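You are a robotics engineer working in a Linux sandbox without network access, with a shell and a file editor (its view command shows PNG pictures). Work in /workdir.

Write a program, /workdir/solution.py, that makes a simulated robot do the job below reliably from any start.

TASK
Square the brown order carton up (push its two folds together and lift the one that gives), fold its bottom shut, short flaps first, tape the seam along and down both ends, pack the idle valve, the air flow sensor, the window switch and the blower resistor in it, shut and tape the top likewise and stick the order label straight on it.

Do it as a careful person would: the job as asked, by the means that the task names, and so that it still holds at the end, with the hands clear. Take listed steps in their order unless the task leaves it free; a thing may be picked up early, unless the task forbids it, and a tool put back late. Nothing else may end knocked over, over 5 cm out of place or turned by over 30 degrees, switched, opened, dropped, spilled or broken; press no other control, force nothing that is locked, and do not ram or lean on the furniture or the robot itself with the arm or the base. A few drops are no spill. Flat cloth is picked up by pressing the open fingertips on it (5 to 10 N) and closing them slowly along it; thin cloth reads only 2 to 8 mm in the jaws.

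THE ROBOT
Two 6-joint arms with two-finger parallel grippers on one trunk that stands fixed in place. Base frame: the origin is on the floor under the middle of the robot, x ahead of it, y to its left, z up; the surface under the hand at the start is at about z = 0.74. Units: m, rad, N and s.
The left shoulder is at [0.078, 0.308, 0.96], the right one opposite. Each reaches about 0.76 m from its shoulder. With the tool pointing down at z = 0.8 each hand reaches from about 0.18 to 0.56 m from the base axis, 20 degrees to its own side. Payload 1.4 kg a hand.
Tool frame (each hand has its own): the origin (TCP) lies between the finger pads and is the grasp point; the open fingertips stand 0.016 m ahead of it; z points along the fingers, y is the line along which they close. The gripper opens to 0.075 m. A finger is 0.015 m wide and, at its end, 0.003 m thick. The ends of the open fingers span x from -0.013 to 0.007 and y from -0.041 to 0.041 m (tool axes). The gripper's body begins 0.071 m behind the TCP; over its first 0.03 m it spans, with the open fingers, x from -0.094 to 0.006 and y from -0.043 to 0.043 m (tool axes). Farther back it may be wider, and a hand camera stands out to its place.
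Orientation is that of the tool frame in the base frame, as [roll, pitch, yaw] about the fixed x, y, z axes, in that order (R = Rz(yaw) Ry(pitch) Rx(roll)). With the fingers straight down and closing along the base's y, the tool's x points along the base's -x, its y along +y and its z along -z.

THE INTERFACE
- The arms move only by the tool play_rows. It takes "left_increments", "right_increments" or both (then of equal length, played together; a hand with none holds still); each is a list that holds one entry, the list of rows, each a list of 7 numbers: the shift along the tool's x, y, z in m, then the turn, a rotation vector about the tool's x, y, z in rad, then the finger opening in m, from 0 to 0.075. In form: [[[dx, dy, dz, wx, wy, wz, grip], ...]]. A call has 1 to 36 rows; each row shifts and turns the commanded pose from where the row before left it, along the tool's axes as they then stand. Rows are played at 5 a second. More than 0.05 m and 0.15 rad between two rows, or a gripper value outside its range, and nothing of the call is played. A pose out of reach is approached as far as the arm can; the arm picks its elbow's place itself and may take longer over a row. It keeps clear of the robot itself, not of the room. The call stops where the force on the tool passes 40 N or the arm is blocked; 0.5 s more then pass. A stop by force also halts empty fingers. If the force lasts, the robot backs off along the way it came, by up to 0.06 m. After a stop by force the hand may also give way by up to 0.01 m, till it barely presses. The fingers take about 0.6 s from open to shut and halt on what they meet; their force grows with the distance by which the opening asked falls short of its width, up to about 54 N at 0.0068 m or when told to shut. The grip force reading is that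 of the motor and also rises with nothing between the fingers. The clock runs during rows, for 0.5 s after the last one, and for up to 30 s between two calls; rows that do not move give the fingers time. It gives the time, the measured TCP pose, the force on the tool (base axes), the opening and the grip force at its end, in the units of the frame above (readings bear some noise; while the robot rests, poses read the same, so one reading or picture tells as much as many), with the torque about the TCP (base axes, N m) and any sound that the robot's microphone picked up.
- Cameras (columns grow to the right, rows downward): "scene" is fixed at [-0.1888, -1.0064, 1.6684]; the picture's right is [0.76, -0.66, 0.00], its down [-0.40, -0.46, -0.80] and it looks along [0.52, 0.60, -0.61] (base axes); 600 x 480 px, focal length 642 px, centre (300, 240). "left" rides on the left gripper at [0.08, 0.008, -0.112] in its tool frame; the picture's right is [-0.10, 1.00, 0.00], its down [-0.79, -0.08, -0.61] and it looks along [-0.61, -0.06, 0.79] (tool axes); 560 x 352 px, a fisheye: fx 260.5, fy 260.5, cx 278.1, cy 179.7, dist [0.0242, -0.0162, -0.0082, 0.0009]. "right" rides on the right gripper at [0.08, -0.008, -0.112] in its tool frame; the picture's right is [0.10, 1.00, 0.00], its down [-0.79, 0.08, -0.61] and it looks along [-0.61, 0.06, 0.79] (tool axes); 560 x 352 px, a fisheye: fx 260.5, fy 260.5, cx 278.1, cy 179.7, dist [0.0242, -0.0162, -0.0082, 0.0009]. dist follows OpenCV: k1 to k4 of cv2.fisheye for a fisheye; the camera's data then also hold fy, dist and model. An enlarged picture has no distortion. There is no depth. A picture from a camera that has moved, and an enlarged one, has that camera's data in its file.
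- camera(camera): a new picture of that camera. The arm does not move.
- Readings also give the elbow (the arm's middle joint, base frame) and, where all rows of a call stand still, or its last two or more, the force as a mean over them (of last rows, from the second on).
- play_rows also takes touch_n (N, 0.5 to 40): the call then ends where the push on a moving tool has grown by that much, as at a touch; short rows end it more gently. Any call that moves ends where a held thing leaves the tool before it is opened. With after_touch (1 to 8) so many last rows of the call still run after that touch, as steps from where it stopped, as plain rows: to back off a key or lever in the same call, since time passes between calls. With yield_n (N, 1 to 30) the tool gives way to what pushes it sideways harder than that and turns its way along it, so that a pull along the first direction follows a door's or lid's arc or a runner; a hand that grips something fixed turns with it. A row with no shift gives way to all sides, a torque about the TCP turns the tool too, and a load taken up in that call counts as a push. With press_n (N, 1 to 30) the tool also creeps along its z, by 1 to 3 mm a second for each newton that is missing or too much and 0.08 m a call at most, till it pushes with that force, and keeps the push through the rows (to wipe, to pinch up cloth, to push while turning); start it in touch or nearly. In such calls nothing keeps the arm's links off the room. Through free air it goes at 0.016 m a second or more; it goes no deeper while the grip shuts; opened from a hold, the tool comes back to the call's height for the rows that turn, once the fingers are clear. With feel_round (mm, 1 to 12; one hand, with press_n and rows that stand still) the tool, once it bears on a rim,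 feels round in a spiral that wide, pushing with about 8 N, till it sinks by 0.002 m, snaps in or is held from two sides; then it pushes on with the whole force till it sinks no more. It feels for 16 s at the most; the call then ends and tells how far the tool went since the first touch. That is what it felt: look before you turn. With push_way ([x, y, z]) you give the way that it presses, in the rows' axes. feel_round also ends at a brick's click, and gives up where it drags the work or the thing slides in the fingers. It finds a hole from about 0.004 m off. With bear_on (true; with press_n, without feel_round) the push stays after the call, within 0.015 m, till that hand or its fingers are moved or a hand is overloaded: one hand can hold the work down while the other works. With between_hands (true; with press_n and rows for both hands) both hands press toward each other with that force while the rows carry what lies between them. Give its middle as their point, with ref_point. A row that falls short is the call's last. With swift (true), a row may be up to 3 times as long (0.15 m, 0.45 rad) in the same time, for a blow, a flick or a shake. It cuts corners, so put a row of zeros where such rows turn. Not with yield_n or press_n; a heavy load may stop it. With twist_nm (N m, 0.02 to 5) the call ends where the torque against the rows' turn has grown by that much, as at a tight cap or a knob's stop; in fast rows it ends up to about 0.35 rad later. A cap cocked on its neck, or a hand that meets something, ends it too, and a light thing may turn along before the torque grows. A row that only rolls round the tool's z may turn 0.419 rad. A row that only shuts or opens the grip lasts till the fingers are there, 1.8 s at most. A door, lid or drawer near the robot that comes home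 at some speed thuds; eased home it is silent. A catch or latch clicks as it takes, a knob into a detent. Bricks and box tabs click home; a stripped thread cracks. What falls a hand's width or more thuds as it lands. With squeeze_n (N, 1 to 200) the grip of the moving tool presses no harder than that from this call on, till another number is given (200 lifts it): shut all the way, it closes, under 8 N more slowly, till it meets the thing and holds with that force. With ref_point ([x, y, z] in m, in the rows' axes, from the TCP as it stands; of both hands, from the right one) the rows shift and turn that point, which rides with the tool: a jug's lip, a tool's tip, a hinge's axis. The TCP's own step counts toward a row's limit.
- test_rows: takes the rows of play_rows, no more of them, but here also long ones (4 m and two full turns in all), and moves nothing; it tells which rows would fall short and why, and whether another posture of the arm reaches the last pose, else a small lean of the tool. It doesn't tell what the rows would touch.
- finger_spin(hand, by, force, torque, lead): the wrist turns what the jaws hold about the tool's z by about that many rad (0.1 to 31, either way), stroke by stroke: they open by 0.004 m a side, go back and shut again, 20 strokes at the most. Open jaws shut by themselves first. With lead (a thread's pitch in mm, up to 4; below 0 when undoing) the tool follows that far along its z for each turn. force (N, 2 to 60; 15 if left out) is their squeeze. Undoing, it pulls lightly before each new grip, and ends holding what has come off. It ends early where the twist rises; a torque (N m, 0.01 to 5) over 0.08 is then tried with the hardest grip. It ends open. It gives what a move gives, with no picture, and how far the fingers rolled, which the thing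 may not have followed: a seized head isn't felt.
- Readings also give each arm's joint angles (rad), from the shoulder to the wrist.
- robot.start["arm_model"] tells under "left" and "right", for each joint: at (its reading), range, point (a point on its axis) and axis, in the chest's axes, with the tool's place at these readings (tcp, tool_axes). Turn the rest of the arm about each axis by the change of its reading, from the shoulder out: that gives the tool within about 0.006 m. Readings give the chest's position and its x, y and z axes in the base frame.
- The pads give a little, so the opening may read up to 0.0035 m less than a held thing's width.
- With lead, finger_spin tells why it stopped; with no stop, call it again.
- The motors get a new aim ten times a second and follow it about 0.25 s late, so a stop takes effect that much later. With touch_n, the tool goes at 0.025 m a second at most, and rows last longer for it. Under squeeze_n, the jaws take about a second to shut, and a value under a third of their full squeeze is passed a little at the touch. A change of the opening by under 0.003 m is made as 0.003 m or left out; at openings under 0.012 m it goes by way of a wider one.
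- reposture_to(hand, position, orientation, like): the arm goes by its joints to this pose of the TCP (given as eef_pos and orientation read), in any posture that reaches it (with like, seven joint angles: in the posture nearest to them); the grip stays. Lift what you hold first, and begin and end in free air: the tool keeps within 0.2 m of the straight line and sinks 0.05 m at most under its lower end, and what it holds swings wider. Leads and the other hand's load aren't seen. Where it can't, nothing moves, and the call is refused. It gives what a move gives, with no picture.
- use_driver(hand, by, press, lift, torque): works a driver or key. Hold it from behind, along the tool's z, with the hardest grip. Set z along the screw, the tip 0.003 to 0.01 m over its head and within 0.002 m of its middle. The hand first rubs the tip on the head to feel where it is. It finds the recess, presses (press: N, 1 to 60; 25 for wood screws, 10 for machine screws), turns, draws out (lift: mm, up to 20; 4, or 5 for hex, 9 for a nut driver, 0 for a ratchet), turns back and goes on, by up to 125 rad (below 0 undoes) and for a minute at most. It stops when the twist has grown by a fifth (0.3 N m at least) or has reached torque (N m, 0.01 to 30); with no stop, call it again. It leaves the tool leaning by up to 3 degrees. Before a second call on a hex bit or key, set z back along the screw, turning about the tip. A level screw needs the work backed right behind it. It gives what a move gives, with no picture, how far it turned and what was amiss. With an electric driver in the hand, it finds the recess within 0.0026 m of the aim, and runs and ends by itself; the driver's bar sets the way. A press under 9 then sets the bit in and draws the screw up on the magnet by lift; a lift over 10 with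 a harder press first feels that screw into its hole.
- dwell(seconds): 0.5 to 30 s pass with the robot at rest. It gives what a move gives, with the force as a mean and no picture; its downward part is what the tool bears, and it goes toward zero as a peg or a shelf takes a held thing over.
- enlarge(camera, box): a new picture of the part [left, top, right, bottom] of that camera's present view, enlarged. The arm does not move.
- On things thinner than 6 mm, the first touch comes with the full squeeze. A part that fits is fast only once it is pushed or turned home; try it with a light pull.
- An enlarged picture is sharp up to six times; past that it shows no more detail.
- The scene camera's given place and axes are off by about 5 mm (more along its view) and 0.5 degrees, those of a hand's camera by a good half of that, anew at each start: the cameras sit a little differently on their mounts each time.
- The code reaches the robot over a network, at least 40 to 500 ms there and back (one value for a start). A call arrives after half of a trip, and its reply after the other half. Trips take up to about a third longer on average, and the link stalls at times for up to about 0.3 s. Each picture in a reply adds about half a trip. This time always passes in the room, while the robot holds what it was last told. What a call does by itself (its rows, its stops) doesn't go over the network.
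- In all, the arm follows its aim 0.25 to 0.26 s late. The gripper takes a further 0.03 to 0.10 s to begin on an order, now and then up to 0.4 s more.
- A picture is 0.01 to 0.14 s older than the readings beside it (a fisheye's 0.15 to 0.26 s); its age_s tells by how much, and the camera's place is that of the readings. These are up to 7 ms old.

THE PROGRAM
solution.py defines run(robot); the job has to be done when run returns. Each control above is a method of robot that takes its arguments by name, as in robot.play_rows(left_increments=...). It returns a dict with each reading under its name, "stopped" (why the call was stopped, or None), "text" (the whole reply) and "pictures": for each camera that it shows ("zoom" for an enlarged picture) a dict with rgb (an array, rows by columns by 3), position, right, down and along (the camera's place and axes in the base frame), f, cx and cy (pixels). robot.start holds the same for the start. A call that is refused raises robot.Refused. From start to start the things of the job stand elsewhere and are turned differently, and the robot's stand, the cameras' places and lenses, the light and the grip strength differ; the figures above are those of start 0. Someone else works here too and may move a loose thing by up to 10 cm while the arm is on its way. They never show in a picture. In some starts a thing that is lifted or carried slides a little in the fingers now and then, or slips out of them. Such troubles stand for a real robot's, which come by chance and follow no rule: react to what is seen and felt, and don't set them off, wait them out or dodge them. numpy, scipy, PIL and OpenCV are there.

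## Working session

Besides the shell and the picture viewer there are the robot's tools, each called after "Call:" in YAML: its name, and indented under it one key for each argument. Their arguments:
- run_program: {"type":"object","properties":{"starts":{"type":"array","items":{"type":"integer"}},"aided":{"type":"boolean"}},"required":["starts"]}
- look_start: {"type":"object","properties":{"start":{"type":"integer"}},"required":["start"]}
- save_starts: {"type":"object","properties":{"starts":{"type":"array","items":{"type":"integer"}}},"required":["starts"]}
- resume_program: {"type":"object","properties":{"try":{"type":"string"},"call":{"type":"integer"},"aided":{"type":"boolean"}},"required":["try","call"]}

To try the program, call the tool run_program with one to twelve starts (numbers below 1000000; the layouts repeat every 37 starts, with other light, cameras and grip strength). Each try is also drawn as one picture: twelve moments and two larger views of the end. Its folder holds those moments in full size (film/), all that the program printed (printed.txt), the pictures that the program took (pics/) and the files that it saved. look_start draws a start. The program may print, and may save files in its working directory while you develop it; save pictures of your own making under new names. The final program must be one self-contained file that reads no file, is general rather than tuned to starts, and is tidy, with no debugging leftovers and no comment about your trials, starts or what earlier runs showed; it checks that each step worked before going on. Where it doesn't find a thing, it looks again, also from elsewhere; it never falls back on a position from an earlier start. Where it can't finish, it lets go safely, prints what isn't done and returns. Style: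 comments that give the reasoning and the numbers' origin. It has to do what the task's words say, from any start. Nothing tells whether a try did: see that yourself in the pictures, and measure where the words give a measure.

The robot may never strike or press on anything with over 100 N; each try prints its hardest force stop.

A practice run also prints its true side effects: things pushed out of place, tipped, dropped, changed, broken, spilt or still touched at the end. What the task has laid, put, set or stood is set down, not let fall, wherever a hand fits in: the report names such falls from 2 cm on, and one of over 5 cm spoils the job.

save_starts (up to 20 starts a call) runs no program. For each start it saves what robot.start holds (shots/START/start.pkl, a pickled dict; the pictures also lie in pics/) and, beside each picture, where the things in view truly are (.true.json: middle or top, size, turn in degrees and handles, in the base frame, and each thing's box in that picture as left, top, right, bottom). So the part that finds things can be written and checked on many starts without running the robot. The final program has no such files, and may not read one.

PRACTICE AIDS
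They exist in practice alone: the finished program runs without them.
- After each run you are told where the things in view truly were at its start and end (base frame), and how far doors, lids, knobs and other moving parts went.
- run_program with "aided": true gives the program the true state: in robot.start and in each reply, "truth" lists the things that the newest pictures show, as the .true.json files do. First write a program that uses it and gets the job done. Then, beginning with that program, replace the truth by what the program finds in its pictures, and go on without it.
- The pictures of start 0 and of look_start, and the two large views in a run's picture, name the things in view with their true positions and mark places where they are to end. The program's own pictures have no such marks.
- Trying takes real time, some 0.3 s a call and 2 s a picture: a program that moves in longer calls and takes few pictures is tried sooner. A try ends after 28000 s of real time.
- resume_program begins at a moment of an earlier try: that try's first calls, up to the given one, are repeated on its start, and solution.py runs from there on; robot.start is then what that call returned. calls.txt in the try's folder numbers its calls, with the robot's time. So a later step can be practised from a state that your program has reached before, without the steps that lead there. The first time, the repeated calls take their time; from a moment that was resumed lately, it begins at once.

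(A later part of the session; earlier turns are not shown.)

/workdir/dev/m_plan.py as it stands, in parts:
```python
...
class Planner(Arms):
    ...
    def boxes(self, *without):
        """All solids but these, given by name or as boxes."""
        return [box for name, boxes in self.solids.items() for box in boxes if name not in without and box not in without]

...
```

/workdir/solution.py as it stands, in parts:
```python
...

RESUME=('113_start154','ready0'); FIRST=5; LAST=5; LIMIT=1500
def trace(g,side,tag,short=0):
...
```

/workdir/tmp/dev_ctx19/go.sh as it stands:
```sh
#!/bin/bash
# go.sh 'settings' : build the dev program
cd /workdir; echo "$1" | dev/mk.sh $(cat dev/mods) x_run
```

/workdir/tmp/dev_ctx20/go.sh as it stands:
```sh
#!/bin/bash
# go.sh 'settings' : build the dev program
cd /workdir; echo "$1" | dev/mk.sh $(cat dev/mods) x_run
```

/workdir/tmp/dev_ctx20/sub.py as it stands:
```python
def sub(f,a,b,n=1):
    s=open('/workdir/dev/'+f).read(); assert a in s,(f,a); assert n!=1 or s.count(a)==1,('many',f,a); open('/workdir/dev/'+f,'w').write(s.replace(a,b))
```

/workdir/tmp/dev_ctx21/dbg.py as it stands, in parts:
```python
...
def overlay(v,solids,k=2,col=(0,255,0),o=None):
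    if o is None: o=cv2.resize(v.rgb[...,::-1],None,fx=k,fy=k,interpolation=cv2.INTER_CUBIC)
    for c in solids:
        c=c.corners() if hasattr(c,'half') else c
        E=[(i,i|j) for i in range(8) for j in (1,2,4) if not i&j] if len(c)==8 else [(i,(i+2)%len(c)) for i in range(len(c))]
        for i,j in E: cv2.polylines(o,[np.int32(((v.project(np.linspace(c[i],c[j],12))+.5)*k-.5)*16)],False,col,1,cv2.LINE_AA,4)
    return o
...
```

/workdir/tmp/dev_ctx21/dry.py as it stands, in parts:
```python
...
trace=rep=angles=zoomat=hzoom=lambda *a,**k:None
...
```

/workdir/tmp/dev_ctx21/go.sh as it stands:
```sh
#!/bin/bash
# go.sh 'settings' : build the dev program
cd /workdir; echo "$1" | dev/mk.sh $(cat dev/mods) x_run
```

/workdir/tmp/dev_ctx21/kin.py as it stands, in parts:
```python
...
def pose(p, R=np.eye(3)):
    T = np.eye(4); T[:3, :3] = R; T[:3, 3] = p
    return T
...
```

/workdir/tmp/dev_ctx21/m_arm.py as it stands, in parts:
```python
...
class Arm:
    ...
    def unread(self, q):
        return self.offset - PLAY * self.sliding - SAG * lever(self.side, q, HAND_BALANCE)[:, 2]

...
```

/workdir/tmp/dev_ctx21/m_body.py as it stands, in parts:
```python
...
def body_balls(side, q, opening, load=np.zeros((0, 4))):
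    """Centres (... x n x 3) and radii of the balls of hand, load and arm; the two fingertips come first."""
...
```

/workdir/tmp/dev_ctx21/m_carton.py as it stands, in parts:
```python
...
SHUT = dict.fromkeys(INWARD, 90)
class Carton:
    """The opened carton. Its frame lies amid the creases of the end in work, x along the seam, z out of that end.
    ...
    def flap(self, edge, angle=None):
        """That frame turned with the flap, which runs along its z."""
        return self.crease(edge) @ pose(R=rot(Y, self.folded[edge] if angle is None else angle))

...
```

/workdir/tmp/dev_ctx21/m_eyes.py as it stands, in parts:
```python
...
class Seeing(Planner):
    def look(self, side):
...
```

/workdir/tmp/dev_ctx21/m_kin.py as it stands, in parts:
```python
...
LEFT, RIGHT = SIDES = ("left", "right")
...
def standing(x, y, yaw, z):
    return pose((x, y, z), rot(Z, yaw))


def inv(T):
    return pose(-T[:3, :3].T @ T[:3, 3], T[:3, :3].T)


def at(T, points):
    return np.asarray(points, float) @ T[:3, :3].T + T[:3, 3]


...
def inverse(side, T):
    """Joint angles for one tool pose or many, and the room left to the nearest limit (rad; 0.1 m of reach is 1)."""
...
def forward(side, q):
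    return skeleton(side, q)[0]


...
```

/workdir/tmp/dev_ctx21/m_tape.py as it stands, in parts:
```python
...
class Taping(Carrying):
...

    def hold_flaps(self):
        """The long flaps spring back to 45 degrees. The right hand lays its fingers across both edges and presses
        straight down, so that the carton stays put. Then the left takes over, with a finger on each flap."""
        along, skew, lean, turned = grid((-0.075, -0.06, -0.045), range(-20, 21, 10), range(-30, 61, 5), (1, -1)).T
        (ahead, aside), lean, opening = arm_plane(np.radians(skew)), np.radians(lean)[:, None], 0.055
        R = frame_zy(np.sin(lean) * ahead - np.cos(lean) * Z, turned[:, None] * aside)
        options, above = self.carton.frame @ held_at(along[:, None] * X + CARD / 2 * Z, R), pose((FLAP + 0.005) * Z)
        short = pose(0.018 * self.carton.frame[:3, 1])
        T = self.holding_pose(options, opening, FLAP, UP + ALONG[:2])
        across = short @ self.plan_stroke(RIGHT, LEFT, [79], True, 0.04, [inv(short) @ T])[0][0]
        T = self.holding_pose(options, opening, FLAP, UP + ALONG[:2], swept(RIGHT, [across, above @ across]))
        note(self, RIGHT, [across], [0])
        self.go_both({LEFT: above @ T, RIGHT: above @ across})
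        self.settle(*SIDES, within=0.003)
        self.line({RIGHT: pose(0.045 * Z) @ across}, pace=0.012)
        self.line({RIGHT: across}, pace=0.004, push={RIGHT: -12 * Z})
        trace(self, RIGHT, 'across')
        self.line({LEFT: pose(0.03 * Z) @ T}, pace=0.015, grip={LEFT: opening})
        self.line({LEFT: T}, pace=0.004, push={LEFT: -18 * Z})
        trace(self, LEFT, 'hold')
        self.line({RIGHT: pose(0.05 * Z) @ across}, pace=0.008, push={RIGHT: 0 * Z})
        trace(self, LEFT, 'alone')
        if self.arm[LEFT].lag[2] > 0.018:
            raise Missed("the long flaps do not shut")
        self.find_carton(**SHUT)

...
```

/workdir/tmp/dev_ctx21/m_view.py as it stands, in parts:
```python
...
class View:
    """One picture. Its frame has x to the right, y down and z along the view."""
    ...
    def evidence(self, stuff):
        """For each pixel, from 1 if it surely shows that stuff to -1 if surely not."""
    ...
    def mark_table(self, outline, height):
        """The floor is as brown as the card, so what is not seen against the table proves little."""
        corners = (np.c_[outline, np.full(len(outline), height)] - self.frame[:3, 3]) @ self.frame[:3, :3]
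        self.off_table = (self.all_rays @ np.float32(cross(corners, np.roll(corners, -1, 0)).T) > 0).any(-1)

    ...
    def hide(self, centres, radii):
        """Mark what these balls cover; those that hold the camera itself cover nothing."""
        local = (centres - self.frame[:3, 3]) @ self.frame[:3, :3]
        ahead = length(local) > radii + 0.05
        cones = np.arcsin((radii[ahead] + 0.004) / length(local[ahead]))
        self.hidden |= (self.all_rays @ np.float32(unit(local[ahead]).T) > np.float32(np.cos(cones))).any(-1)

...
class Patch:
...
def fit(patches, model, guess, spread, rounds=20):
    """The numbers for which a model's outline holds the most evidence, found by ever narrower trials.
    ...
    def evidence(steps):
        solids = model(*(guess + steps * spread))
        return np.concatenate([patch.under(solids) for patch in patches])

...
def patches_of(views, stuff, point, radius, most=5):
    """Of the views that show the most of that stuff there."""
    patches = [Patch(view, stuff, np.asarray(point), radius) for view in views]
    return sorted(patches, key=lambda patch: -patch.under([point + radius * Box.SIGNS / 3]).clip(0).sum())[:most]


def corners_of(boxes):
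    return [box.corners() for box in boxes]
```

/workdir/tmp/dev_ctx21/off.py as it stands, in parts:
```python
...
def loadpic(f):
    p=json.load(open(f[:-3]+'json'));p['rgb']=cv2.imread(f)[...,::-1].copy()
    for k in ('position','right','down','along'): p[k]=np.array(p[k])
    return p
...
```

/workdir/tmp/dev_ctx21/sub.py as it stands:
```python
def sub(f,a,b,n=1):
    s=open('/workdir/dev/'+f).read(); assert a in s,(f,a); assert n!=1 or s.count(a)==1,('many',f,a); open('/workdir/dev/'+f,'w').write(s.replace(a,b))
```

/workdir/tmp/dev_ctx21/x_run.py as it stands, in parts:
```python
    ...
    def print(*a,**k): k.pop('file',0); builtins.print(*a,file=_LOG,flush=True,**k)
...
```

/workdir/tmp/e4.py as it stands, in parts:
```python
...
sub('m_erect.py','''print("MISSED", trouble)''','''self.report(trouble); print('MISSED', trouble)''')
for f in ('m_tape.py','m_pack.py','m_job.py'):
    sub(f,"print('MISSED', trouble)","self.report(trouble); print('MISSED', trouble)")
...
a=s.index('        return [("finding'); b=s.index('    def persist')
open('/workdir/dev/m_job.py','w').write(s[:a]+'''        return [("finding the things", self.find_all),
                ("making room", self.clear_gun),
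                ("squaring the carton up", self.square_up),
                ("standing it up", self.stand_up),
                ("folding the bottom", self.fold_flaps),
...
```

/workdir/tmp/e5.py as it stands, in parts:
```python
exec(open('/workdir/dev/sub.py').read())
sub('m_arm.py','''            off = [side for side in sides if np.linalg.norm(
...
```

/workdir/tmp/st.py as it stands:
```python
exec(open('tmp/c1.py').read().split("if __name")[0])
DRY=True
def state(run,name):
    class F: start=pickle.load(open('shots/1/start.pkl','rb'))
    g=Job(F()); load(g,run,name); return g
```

View /workdir/tmp/a.png

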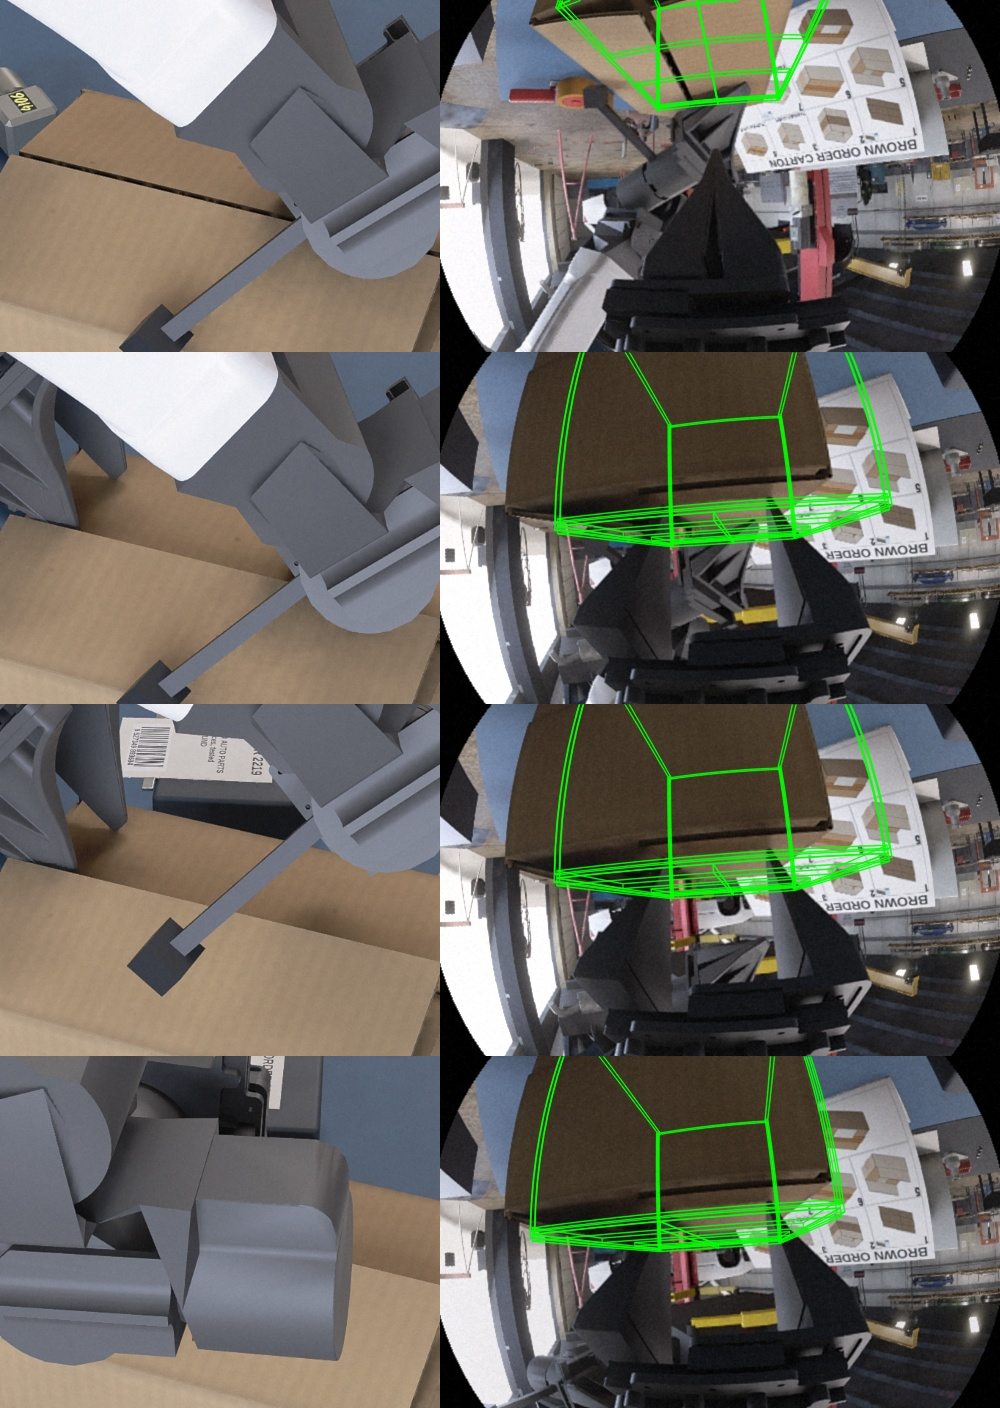

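```bash
cd /workdir && cat tmp/rv.py; cat dev/m_view.py; ls runs/114_start154/pics | tr '\n' ' '; tail -50 runs/114_start154/calls.txt | cut -c1-150
```

```text
exec(open('tmp/st.py').read())
import re,glob
def views_before(d,n,count,g):
    """the last count hand views up to call n"""
    calls=[l for l in open(d+'/calls.txt').read().split('\n') if l.strip()]; k=0; files=[]
    pics=sorted([f for f in glob.glob(d+'/pics/*.png') if '/000_' not in f],key=lambda f:int(f.split('/')[-1].split('_')[0]))
    cams=[l for l in calls if re.search(r'camera|enlarge',l)]
    num=lambda l:int(re.search(r'\d+',l)[0])
    sel=[f for f,l in zip(pics,cams) if num(l)<=n][-count:]; views=[]
    for f in sel:
        p=loadpic(f); side=f.split('_')[-1][:-4]; v=View(side,p); a=g.arm[side]
        nominal=g.eye[side][0]@inv(a.mount); q=inverse(side,v.frame@inv(nominal))[0]; a.sliding=np.zeros(6); q=q+a.unread(q)
        v.joints,v.frame=q,forward(side,q)@g.eye[side][0]; v.hide(*body_balls(side,q,0)); v.mark_table(g.outline,g.table); views.append(v)
    return views

# ------------------------------------------------------------------ pictures
# Things are told apart by their warmth, the logarithm of red over blue, which shade hardly
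# changes. Counted from the blue table's, it is 0.35 for grey, 0.73 for card and over 1.1 for the gun.

class View:
    """One picture. Its frame has x to the right, y down and z along the view."""

    ANGLES = np.linspace(0, 1.3, 400)

    def __init__(self, name, picture):
        self.name, self.rgb = name, np.ascontiguousarray(picture["rgb"])
        self.frame = pose(picture["position"], frame_zx(picture["along"], picture["right"]))
        self.focal = np.array([picture["f"], picture["fy"]])
        self.centre = np.array([picture["cx"], picture["cy"]])
        self.radii = self.ANGLES * np.polyval([*picture["dist"][::-1], 1], self.ANGLES ** 2)
        self.all_rays = np.float32(self.rays(np.indices(self.rgb.shape[:2])[::-1].transpose(1, 2, 0)))
        self.hidden = self.all_rays[..., 2] < 0.5         # the fisheye's picture ends 60 degrees off its axis
        self.read_colours()

    def read_colours(self):
        logs = np.log(cv2.GaussianBlur(np.float32(self.rgb), (0, 0), 0.6) + 10)
        warmth, light = logs[..., 0] - logs[..., 2], logs.mean(-1)
        blue = (warmth < -0.27) & ~self.hidden
        # The cameras balance their colours as they go; where no table is in sight its usual values serve.
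        table = (np.median(warmth[blue]), np.median(light[blue])) if blue.sum() > 3000 else (-0.4, 4.85)
        self.warmth, self.light = warmth - table[0], light - table[1]
        self.off_table = np.zeros_like(blue)
        self.green = logs[..., 1] - (logs[..., 0] + logs[..., 2]) / 2

    def evidence(self, stuff):
        """For each pixel, from 1 if it surely shows that stuff to -1 if surely not."""
        if stuff == "card":                               # where it is brightly lit its red is cut off
            sure = np.minimum((self.warmth - np.interp(self.light, (0.15, 0.4), (0.53, 0.46))) / 0.1, np.maximum(1.2 - self.warmth, 0) / 0.1)
        elif stuff == "gun":
            sure = np.minimum((self.warmth - 0.53) / 0.1, np.where(self.off_table, (self.warmth - 0.93) / 0.15, 1).clip(0))
        elif stuff == "tape":
            sure = (self.warmth - 0.88) / 0.1
        elif stuff == "red":
            sure = np.minimum((self.warmth - 0.8) / 0.1, (-self.green - 0.12) / 0.08)
        elif stuff == "paper":
            sure = np.minimum((self.light - 0.2) / 0.1, (0.2 - np.abs(self.warmth - 0.36)) / 0.06)
            sure = cv2.morphologyEx(sure, cv2.MORPH_CLOSE, np.ones((7, 7)))       # over the print
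        else:                                             # anything but the table
            black = np.minimum((-self.light - 0.75) / 0.2, (self.warmth - 0.09) / 0.06)
            sure = np.maximum.reduce([(self.warmth - 0.17) / 0.08, (self.green - 0.12) / 0.05, black])
        if stuff == "part":                               # none of the four is brown, but for the yellow numbers on them
            sure = np.minimum(sure, cv2.morphologyEx((0.58 - self.warmth) / 0.08, cv2.MORPH_CLOSE, np.ones((21, 21))))
        if stuff in ("card", "gun"):
            # Blur takes about a pixel off these outlines.
            sure = cv2.dilate(sure, cv2.getStructuringElement(cv2.MORPH_CROSS, (3, 3)))
        return np.float32(np.clip(sure, -1, np.where(self.off_table & (stuff != "red"), 0.25, 1))) * ~self.hidden

    def mark_table(self, outline, height):
        """The floor is as brown as the card, so what is not seen against the table proves little."""
        corners = (np.c_[outline, np.full(len(outline), height)] - self.frame[:3, 3]) @ self.frame[:3, :3]
        self.off_table = (self.all_rays @ np.float32(cross(corners, np.roll(corners, -1, 0)).T) > 0).any(-1)

    def project(self, points):
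        local = (np.asarray(points) - self.frame[:3, 3]) @ self.frame[:3, :3]
        radius = np.interp(np.arctan2(length(local[..., :2]), local[..., 2]), self.ANGLES, self.radii)
        return unit(local[..., :2]) * radius[..., None] * self.focal + self.centre

    def rays(self, pixels):
        """In the camera's own axes."""
        flat = (np.asarray(pixels) - self.centre) / self.focal
        angle = np.interp(length(flat), self.radii, self.ANGLES)[..., None]
        return np.concatenate([unit(flat) * np.sin(angle), np.cos(angle)], -1)

    def sample(self, image, points, beyond=0):
        """An image of this picture's size, read where a sheet of points appears."""
        return cv2.remap(np.float32(image), np.float32(self.project(points)), None, cv2.INTER_LINEAR, borderValue=beyond)

    def hide(self, centres, radii):
        """Mark what these balls cover; those that hold the camera itself cover nothing."""
        local = (centres - self.frame[:3, 3]) @ self.frame[:3, :3]
        ahead = length(local) > radii + 0.05
        cones = np.arcsin((radii[ahead] + 0.004) / length(local[ahead]))
        self.hidden |= (self.all_rays @ np.float32(unit(local[ahead]).T) > np.float32(np.cos(cones))).any(-1)

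    def hide_boxes(self, boxes, margin=0.006, nearer=np.inf):
        for box in boxes:
            self.hidden |= box.entry(self.frame[:3, 3], self.all_rays @ self.frame[:3, :3].T, margin) < nearer


class Patch:
    """A view's evidence round a point, as a camera without distortion would show it."""

    def __init__(self, view, stuff, point, radius):
        way = point - view.frame[:3, 3]
        self.frame = pose(view.frame[:3, 3], frame_zx(way, view.frame[:3, 0]))
        self.half = int(np.clip(radius / 0.0012, 70, 180))
        self.focal = self.half / np.tan(np.arcsin(min(radius / length(way), 0.82)))
        rows, columns = (np.indices((2 * self.half, 2 * self.half)) - self.half) / self.focal
        rays = np.dstack([columns, rows, np.ones_like(rows)])
        # Each pixel counts as much as it covers of the real picture, but no more than from 0.4 m away.
        self.evidence = view.sample(view.evidence(stuff), at(self.frame, rays))
        self.evidence *= (view.focal[0] / self.focal * min(length(way) / 0.4, 1)) ** 2 / length(rays) ** 3

    def under(self, solids):
        """The evidence within the outline of some convex solids, each given by its corners."""
        mask = np.zeros(self.evidence.shape, np.uint8)
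        for corners in solids:
            local = (corners - self.frame[:3, 3]) @ self.frame[:3, :3]
            pixels = local[:, :2] / np.maximum(local[:, 2:], 0.01) * self.focal + self.half
            cv2.fillConvexPoly(mask, cv2.convexHull(np.int32(16 * pixels)), 1, shift=4)
        return self.evidence[mask.view(bool)]


def agreement(evidence):
    return evidence.sum() / (np.abs(evidence).sum() + 30)


def fit(patches, model, guess, spread, rounds=20):
    """The numbers for which a model's outline holds the most evidence, found by ever narrower trials.
    Also gives the mean evidence within that outline: near 1 if the thing is really there."""
    random, count = np.random.default_rng(0), 12 + 4 * len(guess)
    middle, shape = np.zeros(len(guess)), np.eye(len(guess))

    def evidence(steps):
        solids = model(*(guess + steps * spread))
        return np.concatenate([patch.under(solids) for patch in patches])

    for _ in range(rounds):
        trials = random.multivariate_normal(middle, shape, count)
        best = trials[np.argsort([10 * steps @ steps - evidence(steps).sum() for steps in trials])[:count // 4]]
        shape = 0.55 * shape + 0.45 * (best - middle).T @ (best - middle) / len(best)
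        middle = best.mean(0)
    return guess + middle * spread, agreement(evidence(middle))


def patches_of(views, stuff, point, radius, most=5):
    """Of the views that show the most of that stuff there."""
    patches = [Patch(view, stuff, np.asarray(point), radius) for view in views]
    return sorted(patches, key=lambda patch: -patch.under([point + radius * Box.SIGNS / 3]).clip(0).sum())[:most]


def corners_of(boxes):
    return [box.corners() for box in boxes]
227_right.json 227_right.png 235_scene.json 235_scene.png 236_scene.json 236_scene.png 237_left.json 237_left.png 238_right.json 238_right.png 239_scene.json 239_scene.png 240_zoom.json 240_zoom.png 241_left.json 241_left.png 244_scene.json 244_scene.png 245_scene.json 245_scene.png 246_left.json 246_left.png 247_right.json 247_right.png 248_zoom.json 248_zoom.png 249_left.json 249_left.png 251_scene.json 251_scene.png 252_scene.json 252_scene.png 253_left.json 253_left.png 254_right.json 254_right.png 255_zoom.json 255_zoom.png 256_left.json 256_left.png 259_right.json 259_right.png 260_scene.json 260_scene.png 261_scene.json 261_scene.png 262_left.json 262_left.png 263_right.json 263_right.png 264_zoom.json 264_zoom.png 265_left.json 265_left.png 272_scene.json 272_scene.png 273_left.json 273_left.png 274_right.json 274_right.png 184 494.1 s camera
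185 496.9 s play_rows
186 498.3 s dwell
187 498.6 s camera
188 503.1 s play_rows
189 509.7 s play_rows
190 511.0 s play_rows
191 512.2 s play_rows
192 513.8 s play_rows
193 517.1 s play_rows
194 517.4 s camera
195 517.9 s camera
196 518.4 s camera
197 518.9 s camera
198 519.4 s camera
199 519.9 s enlarge
200 520.3 s camera
201 522.2 s play_rows
202 524.6 s play_rows
203 524.9 s camera
204 525.4 s camera
205 525.9 s camera
206 526.4 s camera
207 526.9 s enlarge
208 527.4 s camera
209 529.8 s play_rows
210 530.2 s camera
211 530.6 s camera
212 531.1 s camera
213 531.6 s camera
214 532.1 s enlarge
215 532.6 s camera
216 535.6 s play_rows
217 536.9 s dwell
218 537.2 s camera
219 538.2 s camera
220 538.6 s camera
221 539.1 s camera
222 539.6 s camera
223 540.1 s enlarge
224 540.6 s camera
225 542.5 s play_rows
226 544.6 s play_rows
227 546.2 s play_rows
228 548.1 s play_rows
229 552.4 s play_rows
230 556.4 s play_rows
231 556.7 s camera
232 557.2 s camera
233 557.7 s camera
```

```bash
cd /workdir && cat > tmp/h1.py <<'E'
exec(open('tmp/rv.py').read())
g=state('113_start154','ready0')
def view_of(f,gap=0):
    p=loadpic(f); side=f.split('_')[-1][:-4]; v=View(side,p); a=g.arm[side]
    nominal=g.eye[side][0]@inv(a.mount); q=inverse(side,v.frame@inv(nominal))[0]; a.sliding=np.zeros(6); q=q+a.unread(q)
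    v.joints,v.frame=q,forward(side,q)@g.eye[side][0]; v.hide(*body_balls(side,q,gap)); v.mark_table(g.outline,g.table); return v
c=Carton(g.carton.frame,g.carton.height,0,SHUT); out=[]
for f,gap in (('241',0),('249',.055)):
    v=view_of('runs/114_start154/pics/%s_left.png'%f,gap)
    print('cam in carton',at(inv(c.frame),v.frame[:3,3]).round(3), (v.frame[:3,2]@c.frame[:3,:3]).round(2))
    P=patches_of([v],'card',c.middle,0.25)
    for spread in ((0.012,0.015,2,0.006),(0.012,0.015,0,0.006),(0.012,0.015,0,0)):
        t=time.time()
        m=lambda *move: Carton(c.frame@standing(*move),c.height,0,SHUT)
        ch,match=fit(P,lambda *move: corners_of(m(*move).boxes()),np.zeros(4),spread)
        print(f,(ch*(1000,1000,1,1000)).round(1),round(match,3),'at hand',(at(standing(*ch),-0.06*X)*1000).round(),round(time.time()-t,1))
        if spread[2]: out.append(np.hstack([overlay(v,m(*ch).boxes(),1),cv2.cvtColor(np.uint8(127+127*v.evidence('card')),cv2.COLOR_GRAY2BGR)]))
cv2.imwrite('tmp/a.png',np.vstack(out))
E
sed -i '1i import time' tmp/h1.py; python3 tmp/h1.py
```

```text
cam in carton [-0.227  0.012  0.119] [ 1.   -0.06 -0.03]
241 [  1.2 -26.5   0.4   0.8] 0.941 at hand [-59. -27.   1.] 0.2
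241 [  1.4 -27.2   0.    0.6] 0.94 at hand [-59. -27.   1.] 0.2
241 [  2.2 -26.6   0.    0. ] 0.944 at hand [-58. -27.   0.] 0.2
cam in carton [-0.234  0.01   0.017] [ 0.99 -0.09 -0.09]
249 [-10.7 -36.8  -0.1 -13.2] 0.969 at hand [-71. -37. -13.] 0.2
249 [-10.5 -36.5   0.  -14.3] 0.974 at hand [-70. -36. -14.] 0.2
249 [-10.4 -36.4   0.    0. ] 0.878 at hand [-70. -36.   0.] 0.2
```

View /workdir/tmp/a.png

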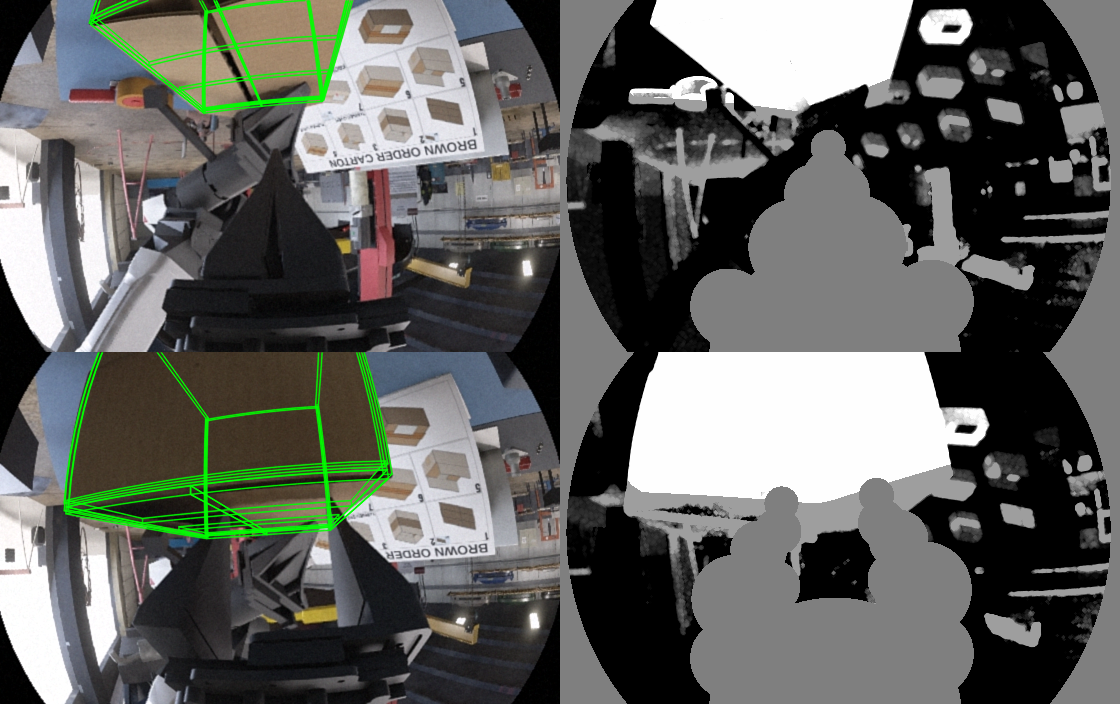

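```bash
cd /workdir && python3 - <<'E'
exec(open('/workdir/dev/sub.py').read())
sub('m_tape.py','''    def hold_flaps(self):
        """The long flaps spring back to 45 degrees. The right hand lays its fingers across both edges and presses
        straight down, so that the carton stays put. Then the left takes over, with a finger on each flap."""
''','''    def find_slide(self):
        """How the carton has slid aside while it was pressed shut, as the left hand sees it from above its seam."""
        carton, axes = self.carton, self.carton.frame[:3, :2]
        corners = np.array(corners_of(carton.boxes(**SHUT)))
        patches = patches_of([self.look(LEFT)], "card", carton.middle, 0.25)
        slide, match = fit(patches, lambda *slide: corners + axes @ slide, np.zeros(2), (0.012, 0.015))
        print('  slide', (slide * 1000).round(), '%.2f' % match)
        return pose((match > 0.85) * slide[1].clip(-0.03, 0.03) * axes[:, 1])

    def hold_flaps(self):
        """The long flaps spring back to 45 degrees. The right hand lays its fingers across both edges and presses
        straight down, so that the carton slides little. Then the left takes over, with a finger on each flap."""
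''')
sub('m_tape.py','''        trace(self, RIGHT, 'across')
''','''        trace(self, RIGHT, 'across')
        T = self.find_slide() @ T
''')
E
cat dev/dry.py | head -80
```

```text
"""dry.py [starts|all] [-v]: run solution.py on a purely kinematic robot with perception stubbed"""
import os; os.environ['OMP_NUM_THREADS']=os.environ['OPENBLAS_NUM_THREADS']='1'
import pickle,sys,io,contextlib,traceback,time,copy,signal,multiprocessing as mp
src=open('/workdir/solution.py').read(); src=src[:src.index('import os as _os')] if 'import os as _os' in src else src
exec(compile(src,'/workdir/solution.py','exec'))
W=_U(open('/workdir/dev/worlds.pkl','rb')).load()
LOG=[];CLOCK=[0]
def call(self,control,**a):
    CLOCK[0]+=a.get('seconds',0)+.3+sum([.5+.2*len(a[k][0]) for k in a if k.endswith('increments')][:1]); self.readings['clock']=CLOCK[0]
    for h,arm in self.arm.items():
        T=forward(h,arm.q-arm.unread(arm.q)); self.readings[h+'_eef_pos']=T[:3,3]; self.readings[h+'_orientation']=Rotation.from_matrix(T[:3,:3]).as_euler('xyz'); self.readings[h+'_finger_gap']=arm.grip
    return dict(self.readings,stopped=None,text='heard: rip, rip',pictures=dict(self.robot.start['pictures'],zoom=self.robot.start['pictures']['scene']))
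Arms.call=call; save=lambda g,name='',**k:LOG.append('[%s]'%name); TRACE=0
trace=rep=angles=zoomat=hzoom=lambda *a,**k:None
def note(g,side,way,costs): LOG.append('%s%s %.1f'%(sys._getframe(1).f_code.co_name[:6],side[0].upper(),min(costs)))
play0=Arms.play
def play(self,paths,**k):
    for h,p in paths.items():
        q,m=inverse(h,forward(h,np.array(p)))
        if m.min()<.0: LOG.append('LOW(%s %s %.2f)'%([f.name for f in traceback.extract_stack() if f.name not in ('play','line','stay','go')][-1],h[0],m.min()))
    return play0(self,paths,**k)
Arms.play=play
exec(open('/workdir/dev/stubs.py').read())
def one(s):
    class Fake:
        start=pickle.load(open('/workdir/shots/%d/start.pkl'%s,'rb')); world=copy.deepcopy(W[s])
        class Refused(Exception): pass
    LOG.clear();CLOCK[0]=41;t=time.time();out=io.StringIO();signal.signal(signal.SIGALRM,lambda *a:1/0);signal.alarm(500)
    try:
        with contextlib.redirect_stdout(out): run(Fake())
        end='ok'
    except Failed as e: end='FAILED '+str(e)+' in '+'>'.join(f.name for f in traceback.extract_tb(e.__traceback__)[2:])
    except Exception: end=traceback.format_exc()[-400:]
    signal.alarm(0)
    log=LOG if '-v' in sys.argv else [l for l in LOG if not l.split()[-1].replace('.','').replace('-','').isdigit() and l[0]!='[' or l[0]!='[' and float(l.split()[-1])>float(os.environ.get('OVER',2))]
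    return '%d: %s => %s (sim %.0f cpu %.0f)'%(s,', '.join(log),end,CLOCK[0],time.time()-t)+('\n'+out.getvalue() if '-p' in sys.argv else '')
if __name__=='__main__':
    a=[x for x in sys.argv[1:] if x[0]!='-']; starts=range(37) if a==['all'] else [int(x) for x in a] or [12]
    with mp.Pool(2) as p:
        for r in p.imap(one,starts): print(r,flush=True)
```

```bash
cd /workdir && grep -n "find_gun_in_hand" dev/stubs.py; echo "Job.find_slide=lambda g:pose()" >> dev/stubs.py; dev/go.sh ''; timeout 500 python3 dev/dry.py 6 16 7 17 | cut -c1-600
```

```text
61:Taping.find_gun_in_hand=lambda self:None
6: squeezR 3.4, SHOVE13, SHOVE13, workplR 2.5, workplR 2.2, workplR 2.2, workplR 2.2, stowR 2.6, workplR 2.2, workplR 2.2, stowR 2.3, workplR 2.2, lay_reL 3.0, workplR 2.2, stowR 2.4, workplR 2.2, squeezR 3.3, workplR 2.2, workplR 2.2 => ok (sim 1369 cpu 82)
16: lay_guR 3.6, DRAG2:6, workplR 3.9, workplR 3.9, lay_reR 3.1, workplR 2.1, workplR 2.1, carry_R 12.0, workplR 2.2, squeezR 3.5, SHOVE13, SHOVE13, workplR 2.6, workplR 2.4, stowR 3.1, workplR 2.4, stowR 3.1, workplR 2.4, lay_reR 3.3, workplR 2.4, stowR 3.5, workplR 2.4, lay_reR 8.0, stowR 2.1, squeezR 3.3 => ok (sim 1433 cpu 93)
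7: DRAG1:14, lay_guR 4.9, DRAG2:6, open_cR 3.5, open_cL 3.5, workplR 3.4, workplR 8.2, lay_reR 2.2, workplR 6.7, DRAG1:6, lay_reL 3.6, workplR 3.5, workplR 3.5, workplR 2.9, workplR 2.9, squeezR 4.4, workplR 2.9, workplR 2.9, LOW(shove r -0.02), SHOVE13, SHOVE13, SHOVE13, workplR 2.6, workplR 2.3, stowR 3.7, workplR 2.3, lay_reL 2.9, workplR 2.3, stowR 4.1, workplR 2.3, lay_reR 2.8, workplR 2.1, stowR 2.9, workplR 2.1, lay_reL 5.3, squeezR 3.8, DRAG1:14 => ok (sim 1436 cpu 89)
17: DRAG2:6, squeezR 3.7, SHOVE13, lay_reL 3.0, stowR 2.9, lay_reL 3.2, stowR 2.1, lay_reL 3.1, stowR 2.1, lay_reL 2.7, stowR 3.5, squeezR 3.8 => ok (sim 1316 cpu 61)
```

```bash
cd /workdir && dev/go.sh "LAST=4
_pc=Carrying.plan_carry
def _plan(g,goal):
    p=_pc(g,goal); cost,side,meet,grip,straight,frames=p; c=g.carton
    q,room=inverse(side,meet); 
    LOG.append('PLAN_%s_pinch%.1f_room%.2f_crowd%.1f_carry%.1f_rem%.2f_askew%d'%(side[0],min(x[0] for x in g.pinches()),room,crowding(side,q[None],0.065,swept(other(side),[parked(other(side))]))[0],g.strain(side,frames@grip,g.boxes('carton'),opening=0,alone=True)[1].max(),remoteness(frames[-1],goal),np.degrees(apart(meet,c.frame@straight)[1])))
    return p
Carrying.plan_carry=_plan
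"; timeout 570 python3 dev/dry.py all > tmp/dry_carry.txt; grep -o '^[0-9]*:\|PLAN[^ ,]*\|=> .*' tmp/dry_carry.txt | tr '\n' ' ' | sed 's/ \([0-9]*:\)/\n\1/g'
```

```text
0: PLAN_l_pinch0.6_room0.45_crowd0.0_carry0.0_rem0.00_askew15 => ok (sim 246 cpu 13)
1: PLAN_l_pinch0.6_room0.46_crowd0.0_carry0.0_rem0.00_askew15 => ok (sim 240 cpu 13)
2: PLAN_l_pinch1.6_room0.56_crowd0.0_carry0.0_rem0.00_askew30 => ok (sim 202 cpu 11)
3: PLAN_l_pinch0.5_room0.61_crowd0.0_carry0.0_rem0.00_askew15 => ok (sim 171 cpu 10)
4: PLAN_l_pinch1.0_room0.76_crowd0.0_carry0.0_rem0.00_askew30 => ok (sim 277 cpu 21)
5: PLAN_l_pinch1.0_room0.73_crowd0.0_carry0.0_rem0.00_askew30 => ok (sim 211 cpu 14)
6: PLAN_l_pinch0.1_room0.47_crowd0.0_carry0.0_rem0.00_askew15 => ok (sim 173 cpu 10)
7: PLAN_l_pinch0.6_room0.58_crowd0.0_carry0.0_rem0.00_askew15 => ok (sim 332 cpu 22)
8: PLAN_l_pinch0.4_room0.46_crowd0.0_carry0.0_rem0.00_askew15 => ok (sim 241 cpu 12)
9: PLAN_r_pinch0.1_room0.45_crowd0.0_carry0.0_rem0.12_askew15 PLAN_r_pinch0.0_room0.43_crowd0.0_carry0.0_rem0.00_askew0 => ok (sim 223 cpu 18)
10: PLAN_l_pinch0.9_room0.64_crowd0.0_carry0.0_rem0.00_askew30 => ok (sim 239 cpu 12)
11: PLAN_l_pinch0.4_room0.44_crowd0.0_carry0.0_rem0.00_askew30 => ok (sim 202 cpu 13)
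12: PLAN_l_pinch0.1_room0.19_crowd0.0_carry0.0_rem0.00_askew15 => ok (sim 236 cpu 14)
13: PLAN_l_pinch0.1_room0.73_crowd0.0_carry0.0_rem0.00_askew30 => ok (sim 208 cpu 12)
14: PLAN_l_pinch1.2_room0.79_crowd0.0_carry0.0_rem0.00_askew30 => ok (sim 252 cpu 12)
15: PLAN_l_pinch0.1_room0.44_crowd0.0_carry0.0_rem0.00_askew15 => ok (sim 208 cpu 12)
16: PLAN_r_pinch4.5_room0.19_crowd0.0_carry2.8_rem0.29_askew15 PLAN_l_pinch0.0_room0.40_crowd0.0_carry0.0_rem0.00_askew0 => ok (sim 332 cpu 27)
17: PLAN_l_pinch0.7_room0.54_crowd0.0_carry0.0_rem0.00_askew30 => ok (sim 248 cpu 14)
18: PLAN_l_pinch0.2_room0.57_crowd0.0_carry0.0_rem0.00_askew15 => ok (sim 163 cpu 11)
19: PLAN_l_pinch0.1_room0.36_crowd0.0_carry0.0_rem0.00_askew15 => ok (sim 235 cpu 14)
20: PLAN_l_pinch0.3_room0.38_crowd0.0_carry0.0_rem0.00_askew0 => ok (sim 202 cpu 11)
21: PLAN_l_pinch3.0_room0.72_crowd0.0_carry0.0_rem0.00_askew45 => ok (sim 200 cpu 13)
22: PLAN_l_pinch0.9_room0.35_crowd0.0_carry0.0_rem0.00_askew30 => ok (sim 200 cpu 12)
23: PLAN_l_pinch0.4_room0.25_crowd0.0_carry0.0_rem0.00_askew15 => ok (sim 255 cpu 16)
24: PLAN_l_pinch0.1_room0.55_crowd0.0_carry0.0_rem0.00_askew15 => ok (sim 198 cpu 10)
25: PLAN_l_pinch0.5_room0.46_crowd0.0_carry0.0_rem0.00_askew15 => ok (sim 238 cpu 19)
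26: PLAN_l_pinch0.4_room0.21_crowd0.0_carry0.0_rem0.00_askew15 => ok (sim 240 cpu 15)
27: PLAN_l_pinch0.5_room0.22_crowd0.0_carry0.0_rem0.00_askew30 => ok (sim 163 cpu 11)
28: PLAN_l_pinch0.4_room0.42_crowd0.0_carry0.0_rem0.00_askew15 => ok (sim 199 cpu 9)
29: PLAN_l_pinch0.5_room0.49_crowd0.0_carry0.0_rem0.00_askew15 => ok (sim 207 cpu 13)
30: PLAN_l_pinch0.1_room0.30_crowd0.0_carry0.0_rem0.00_askew15 => ok (sim 232 cpu 12)
31: PLAN_l_pinch0.5_room0.50_crowd0.0_carry0.0_rem0.00_askew15 => ok (sim 205 cpu 15)
32: PLAN_l_pinch0.5_room0.64_crowd0.0_carry0.0_rem0.00_askew15 => ok (sim 247 cpu 12)
33: PLAN_l_pinch0.1_room0.42_crowd0.0_carry0.0_rem0.00_askew15 => ok (sim 168 cpu 13)
34: PLAN_l_pinch0.1_room0.74_crowd0.0_carry0.0_rem0.00_askew30 => ok (sim 188 cpu 16)
35: PLAN_l_pinch1.8_room0.72_crowd0.0_carry0.0_rem0.00_askew45 => ok (sim 242 cpu 14)
36: PLAN_l_pinch1.8_room0.80_crowd0.0_carry0.0_rem0.00_askew45 => ok (sim 251 cpu 16) 
```

```bash
cd /workdir && dev/go.sh "LAST=4
_pc=Carrying.plan_carry
def _plan(g,goal):
    global parked
    p0=parked
    print('carton',g.carton.middle.round(2),heading(g.carton.frame[:3,0]))
    for P in ([-35,-15,85,75],[-60,-15,85,75],[-80,-15,85,75],[-60,-35,85,75],[-35,-35,85,75],[-35,-35,100,75],None):
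        parked=lambda s:p0(s) if s==LEFT else forward(s,np.radians(P+[0,0])) if P else forward(s,np.radians([-85,-40,60,30,0,0]))
        p=_pc(g,goal); cost,side,meet,grip,straight,frames=p; c=g.carton
        q,room=inverse(side,meet); 
        print(P,'cost %.1f'%cost,'PLAN_%s_pinch%.1f_room%.2f_crowd%.1f_carry%.1f_rem%.2f_askew%d'%(side[0],min(x[0] for x in g.pinches()),room,crowding(side,q[None],0.065,swept(other(side),[parked(other(side))]))[0],g.strain(side,frames@grip,g.boxes('carton'),opening=0,alone=True)[1].max(),remoteness(frames[-1],goal),np.degrees(apart(meet,c.frame@straight)[1])))
    parked=p0
    return _pc(g,goal)
Carrying.plan_carry=_plan
"; timeout 570 python3 dev/dry.py 16 21 9 35 -p | grep -v "work cost\|==" | cut -c1-200; grep -n "LOW *=\|HIGH *=\|LOW, HIGH" dev/m_kin.py | head -3
```

```text
16: lay_guR 3.6, DRAG2:6, workplR 3.9, workplR 3.9, lay_reR 3.1, workplR 2.1, workplR 2.1, carry_R 12.0, workplR 2.2, MISSED(left arm cannot reach in worker>one>let_go) => ok (sim 332 cpu 38)
  handle 0.97 1000.0
  cost here 108.9 best 2.2
  flat now [ 0.385 -0.4  ] -78
  cost here 2.1 best 1.8
gap 0.01771149381697834 0.01771149381697834
gap 0.037000000000000005
gap 0.037000000000000005
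carton [ 0.37 -0.31  0.83] -77.99999999992198
[-35, -15, 85, 75] cost 12.0 PLAN_r_pinch4.5_room0.19_crowd0.0_carry2.8_rem0.29_askew15
[-60, -15, 85, 75] cost 12.0 PLAN_r_pinch4.5_room0.19_crowd0.0_carry2.8_rem0.29_askew15
[-80, -15, 85, 75] cost 12.0 PLAN_r_pinch4.5_room0.19_crowd0.0_carry2.8_rem0.29_askew15
[-60, -35, 85, 75] cost 12.0 PLAN_r_pinch4.5_room0.19_crowd0.0_carry2.8_rem0.29_askew15
[-35, -35, 85, 75] cost 12.0 PLAN_r_pinch4.5_room0.19_crowd0.0_carry2.8_rem0.29_askew15
[-35, -35, 100, 75] cost 12.0 PLAN_r_pinch4.5_room0.19_crowd0.0_carry2.8_rem0.29_askew15
None cost 12.0 PLAN_r_pinch4.5_room0.19_crowd0.0_carry2.8_rem0.29_askew15
carton [ 0.38 -0.17  0.88] -117.99999999992198
[-35, -15, 85, 75] cost 0.8 PLAN_l_pinch0.0_room0.40_crowd0.0_carry0.0_rem0.00_askew0
[-60, -15, 85, 75] cost 0.8 PLAN_l_pinch0.0_room0.40_crowd0.0_carry0.0_rem0.00_askew0
[-80, -15, 85, 75] cost 0.8 PLAN_l_pinch0.0_room0.40_crowd0.0_carry0.0_rem0.00_askew0
[-60, -35, 85, 75] cost 0.8 PLAN_l_pinch0.0_room0.40_crowd0.0_carry0.0_rem0.00_askew0
[-35, -35, 85, 75] cost 0.8 PLAN_l_pinch0.0_room0.40_crowd0.0_carry0.0_rem0.00_askew0
[-35, -35, 100, 75] cost 0.8 PLAN_l_pinch0.0_room0.40_crowd0.0_carry0.0_rem0.00_askew0
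None cost 0.8 PLAN_l_pinch0.0_room0.40_crowd0.0_carry0.0_rem0.00_askew0
DONE 4

21: carry_L 3.0 => ok (sim 200 cpu 17)
  handle 0.97 1000.0
  cost here 0.9 best 0.9
gap 0.014503752035958719 0.014503752035958719
carton [ 0.35 -0.23  0.82] -81.99999999991799
[-35, -15, 85, 75] cost 3.0 PLAN_l_pinch3.0_room0.72_crowd0.0_carry0.0_rem0.00_askew45
[-60, -15, 85, 75] cost 3.0 PLAN_l_pinch3.0_room0.72_crowd0.0_carry0.0_rem0.00_askew45
[-80, -15, 85, 75] cost 3.0 PLAN_l_pinch3.0_room0.72_crowd0.0_carry0.0_rem0.00_askew45
[-60, -35, 85, 75] cost 3.0 PLAN_l_pinch3.0_room0.72_crowd0.0_carry0.0_rem0.00_askew45
[-35, -35, 85, 75] cost 3.0 PLAN_l_pinch3.0_room0.72_crowd0.0_carry0.0_rem0.00_askew45
[-35, -35, 100, 75] cost 3.0 PLAN_l_pinch3.0_room0.72_crowd0.0_carry0.0_rem0.00_askew45
None cost 3.0 PLAN_l_pinch3.0_room0.72_crowd0.0_carry0.0_rem0.00_askew45
DONE 4

9: DRAG2:6, carry_R 2.1, MISSED(right arm cannot reach in worker>one>let_go) => ok (sim 223 cpu 37)
  cost here 4.6 best 0.5
  flat now [ 0.435 -0.225] -115
  cost here 0.2 best 0.2
gap 0.012007350257802515 0.012007350257802515
carton [ 0.47 -0.14  0.81] -115.0000000000017
[-35, -15, 85, 75] cost 2.1 PLAN_r_pinch0.1_room0.45_crowd0.0_carry0.0_rem0.12_askew15
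[-60, -15, 85, 75] cost 2.1 PLAN_r_pinch0.1_room0.45_crowd0.0_carry0.0_rem0.12_askew15
[-80, -15, 85, 75] cost 2.1 PLAN_r_pinch0.1_room0.45_crowd0.0_carry0.0_rem0.12_askew15
[-60, -35, 85, 75] cost 2.1 PLAN_r_pinch0.1_room0.45_crowd0.0_carry0.0_rem0.12_askew15
[-35, -35, 85, 75] cost 2.1 PLAN_r_pinch0.1_room0.45_crowd0.0_carry0.0_rem0.12_askew15
[-35, -35, 100, 75] cost 2.1 PLAN_r_pinch0.1_room0.45_crowd0.0_carry0.0_rem0.12_askew15
None cost 2.1 PLAN_r_pinch0.1_room0.45_crowd0.0_carry0.0_rem0.12_askew15
carton [ 0.48 -0.15  0.86] 4.99999999981827
[-35, -15, 85, 75] cost 0.0 PLAN_r_pinch0.0_room0.43_crowd0.0_carry0.0_rem0.00_askew0
[-60, -15, 85, 75] cost 0.0 PLAN_r_pinch0.0_room0.43_crowd0.0_carry0.0_rem0.00_askew0
[-80, -15, 85, 75] cost 0.0 PLAN_r_pinch0.0_room0.43_crowd0.0_carry0.0_rem0.00_askew0
[-60, -35, 85, 75] cost 0.0 PLAN_r_pinch0.0_room0.43_crowd0.0_carry0.0_rem0.00_askew0
[-35, -35, 85, 75] cost 0.0 PLAN_r_pinch0.0_room0.43_crowd0.0_carry0.0_rem0.00_askew0
[-35, -35, 100, 75] cost 0.0 PLAN_r_pinch0.0_room0.43_crowd0.0_carry0.0_rem0.00_askew0
None cost 0.0 PLAN_r_pinch0.0_room0.43_crowd0.0_carry0.0_rem0.00_askew0
DONE 4

35: DRAG2:6 => ok (sim 242 cpu 18)
  handle 0.97 1000.0
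  cost here 4.7 best 0.3
  flat now [ 0.385 -0.3  ] -79
  cost here 0.1 best 0.1
gap 0.012795081142407416 0.012795081142407416
carton [ 0.37 -0.21  0.82] -78.99999999992099
[-35, -15, 85, 75] cost 1.8 PLAN_l_pinch1.8_room0.72_crowd0.0_carry0.0_rem0.00_askew45
[-60, -15, 85, 75] cost 1.8 PLAN_l_pinch1.8_room0.72_crowd0.0_carry0.0_rem0.00_askew45
[-80, -15, 85, 75] cost 1.8 PLAN_l_pinch1.8_room0.72_crowd0.0_carry0.0_rem0.00_askew45
[-60, -35, 85, 75] cost 1.8 PLAN_l_pinch1.8_room0.72_crowd0.0_carry0.0_rem0.00_askew45
[-35, -35, 85, 75] cost 1.8 PLAN_l_pinch1.8_room0.72_crowd0.0_carry0.0_rem0.00_askew45
[-35, -35, 100, 75] cost 1.8 PLAN_l_pinch1.8_room0.72_crowd0.0_carry0.0_rem0.00_askew45
None cost 1.8 PLAN_l_pinch1.8_room0.72_crowd0.0_carry0.0_rem0.00_askew45
DONE 4

119:LOW = np.array([-2.58, -1.536, 0.035, -1.536, -1.536, -2.059])
120:HIGH = np.array([2.58, 2.059, 3.054, 1.536, 1.536, 2.059])
150:    return q, np.minimum.reduce([np.minimum(q - LOW, HIGH - q).min(-1), 10 * spare, 20 * (spare - 0.005)])
```

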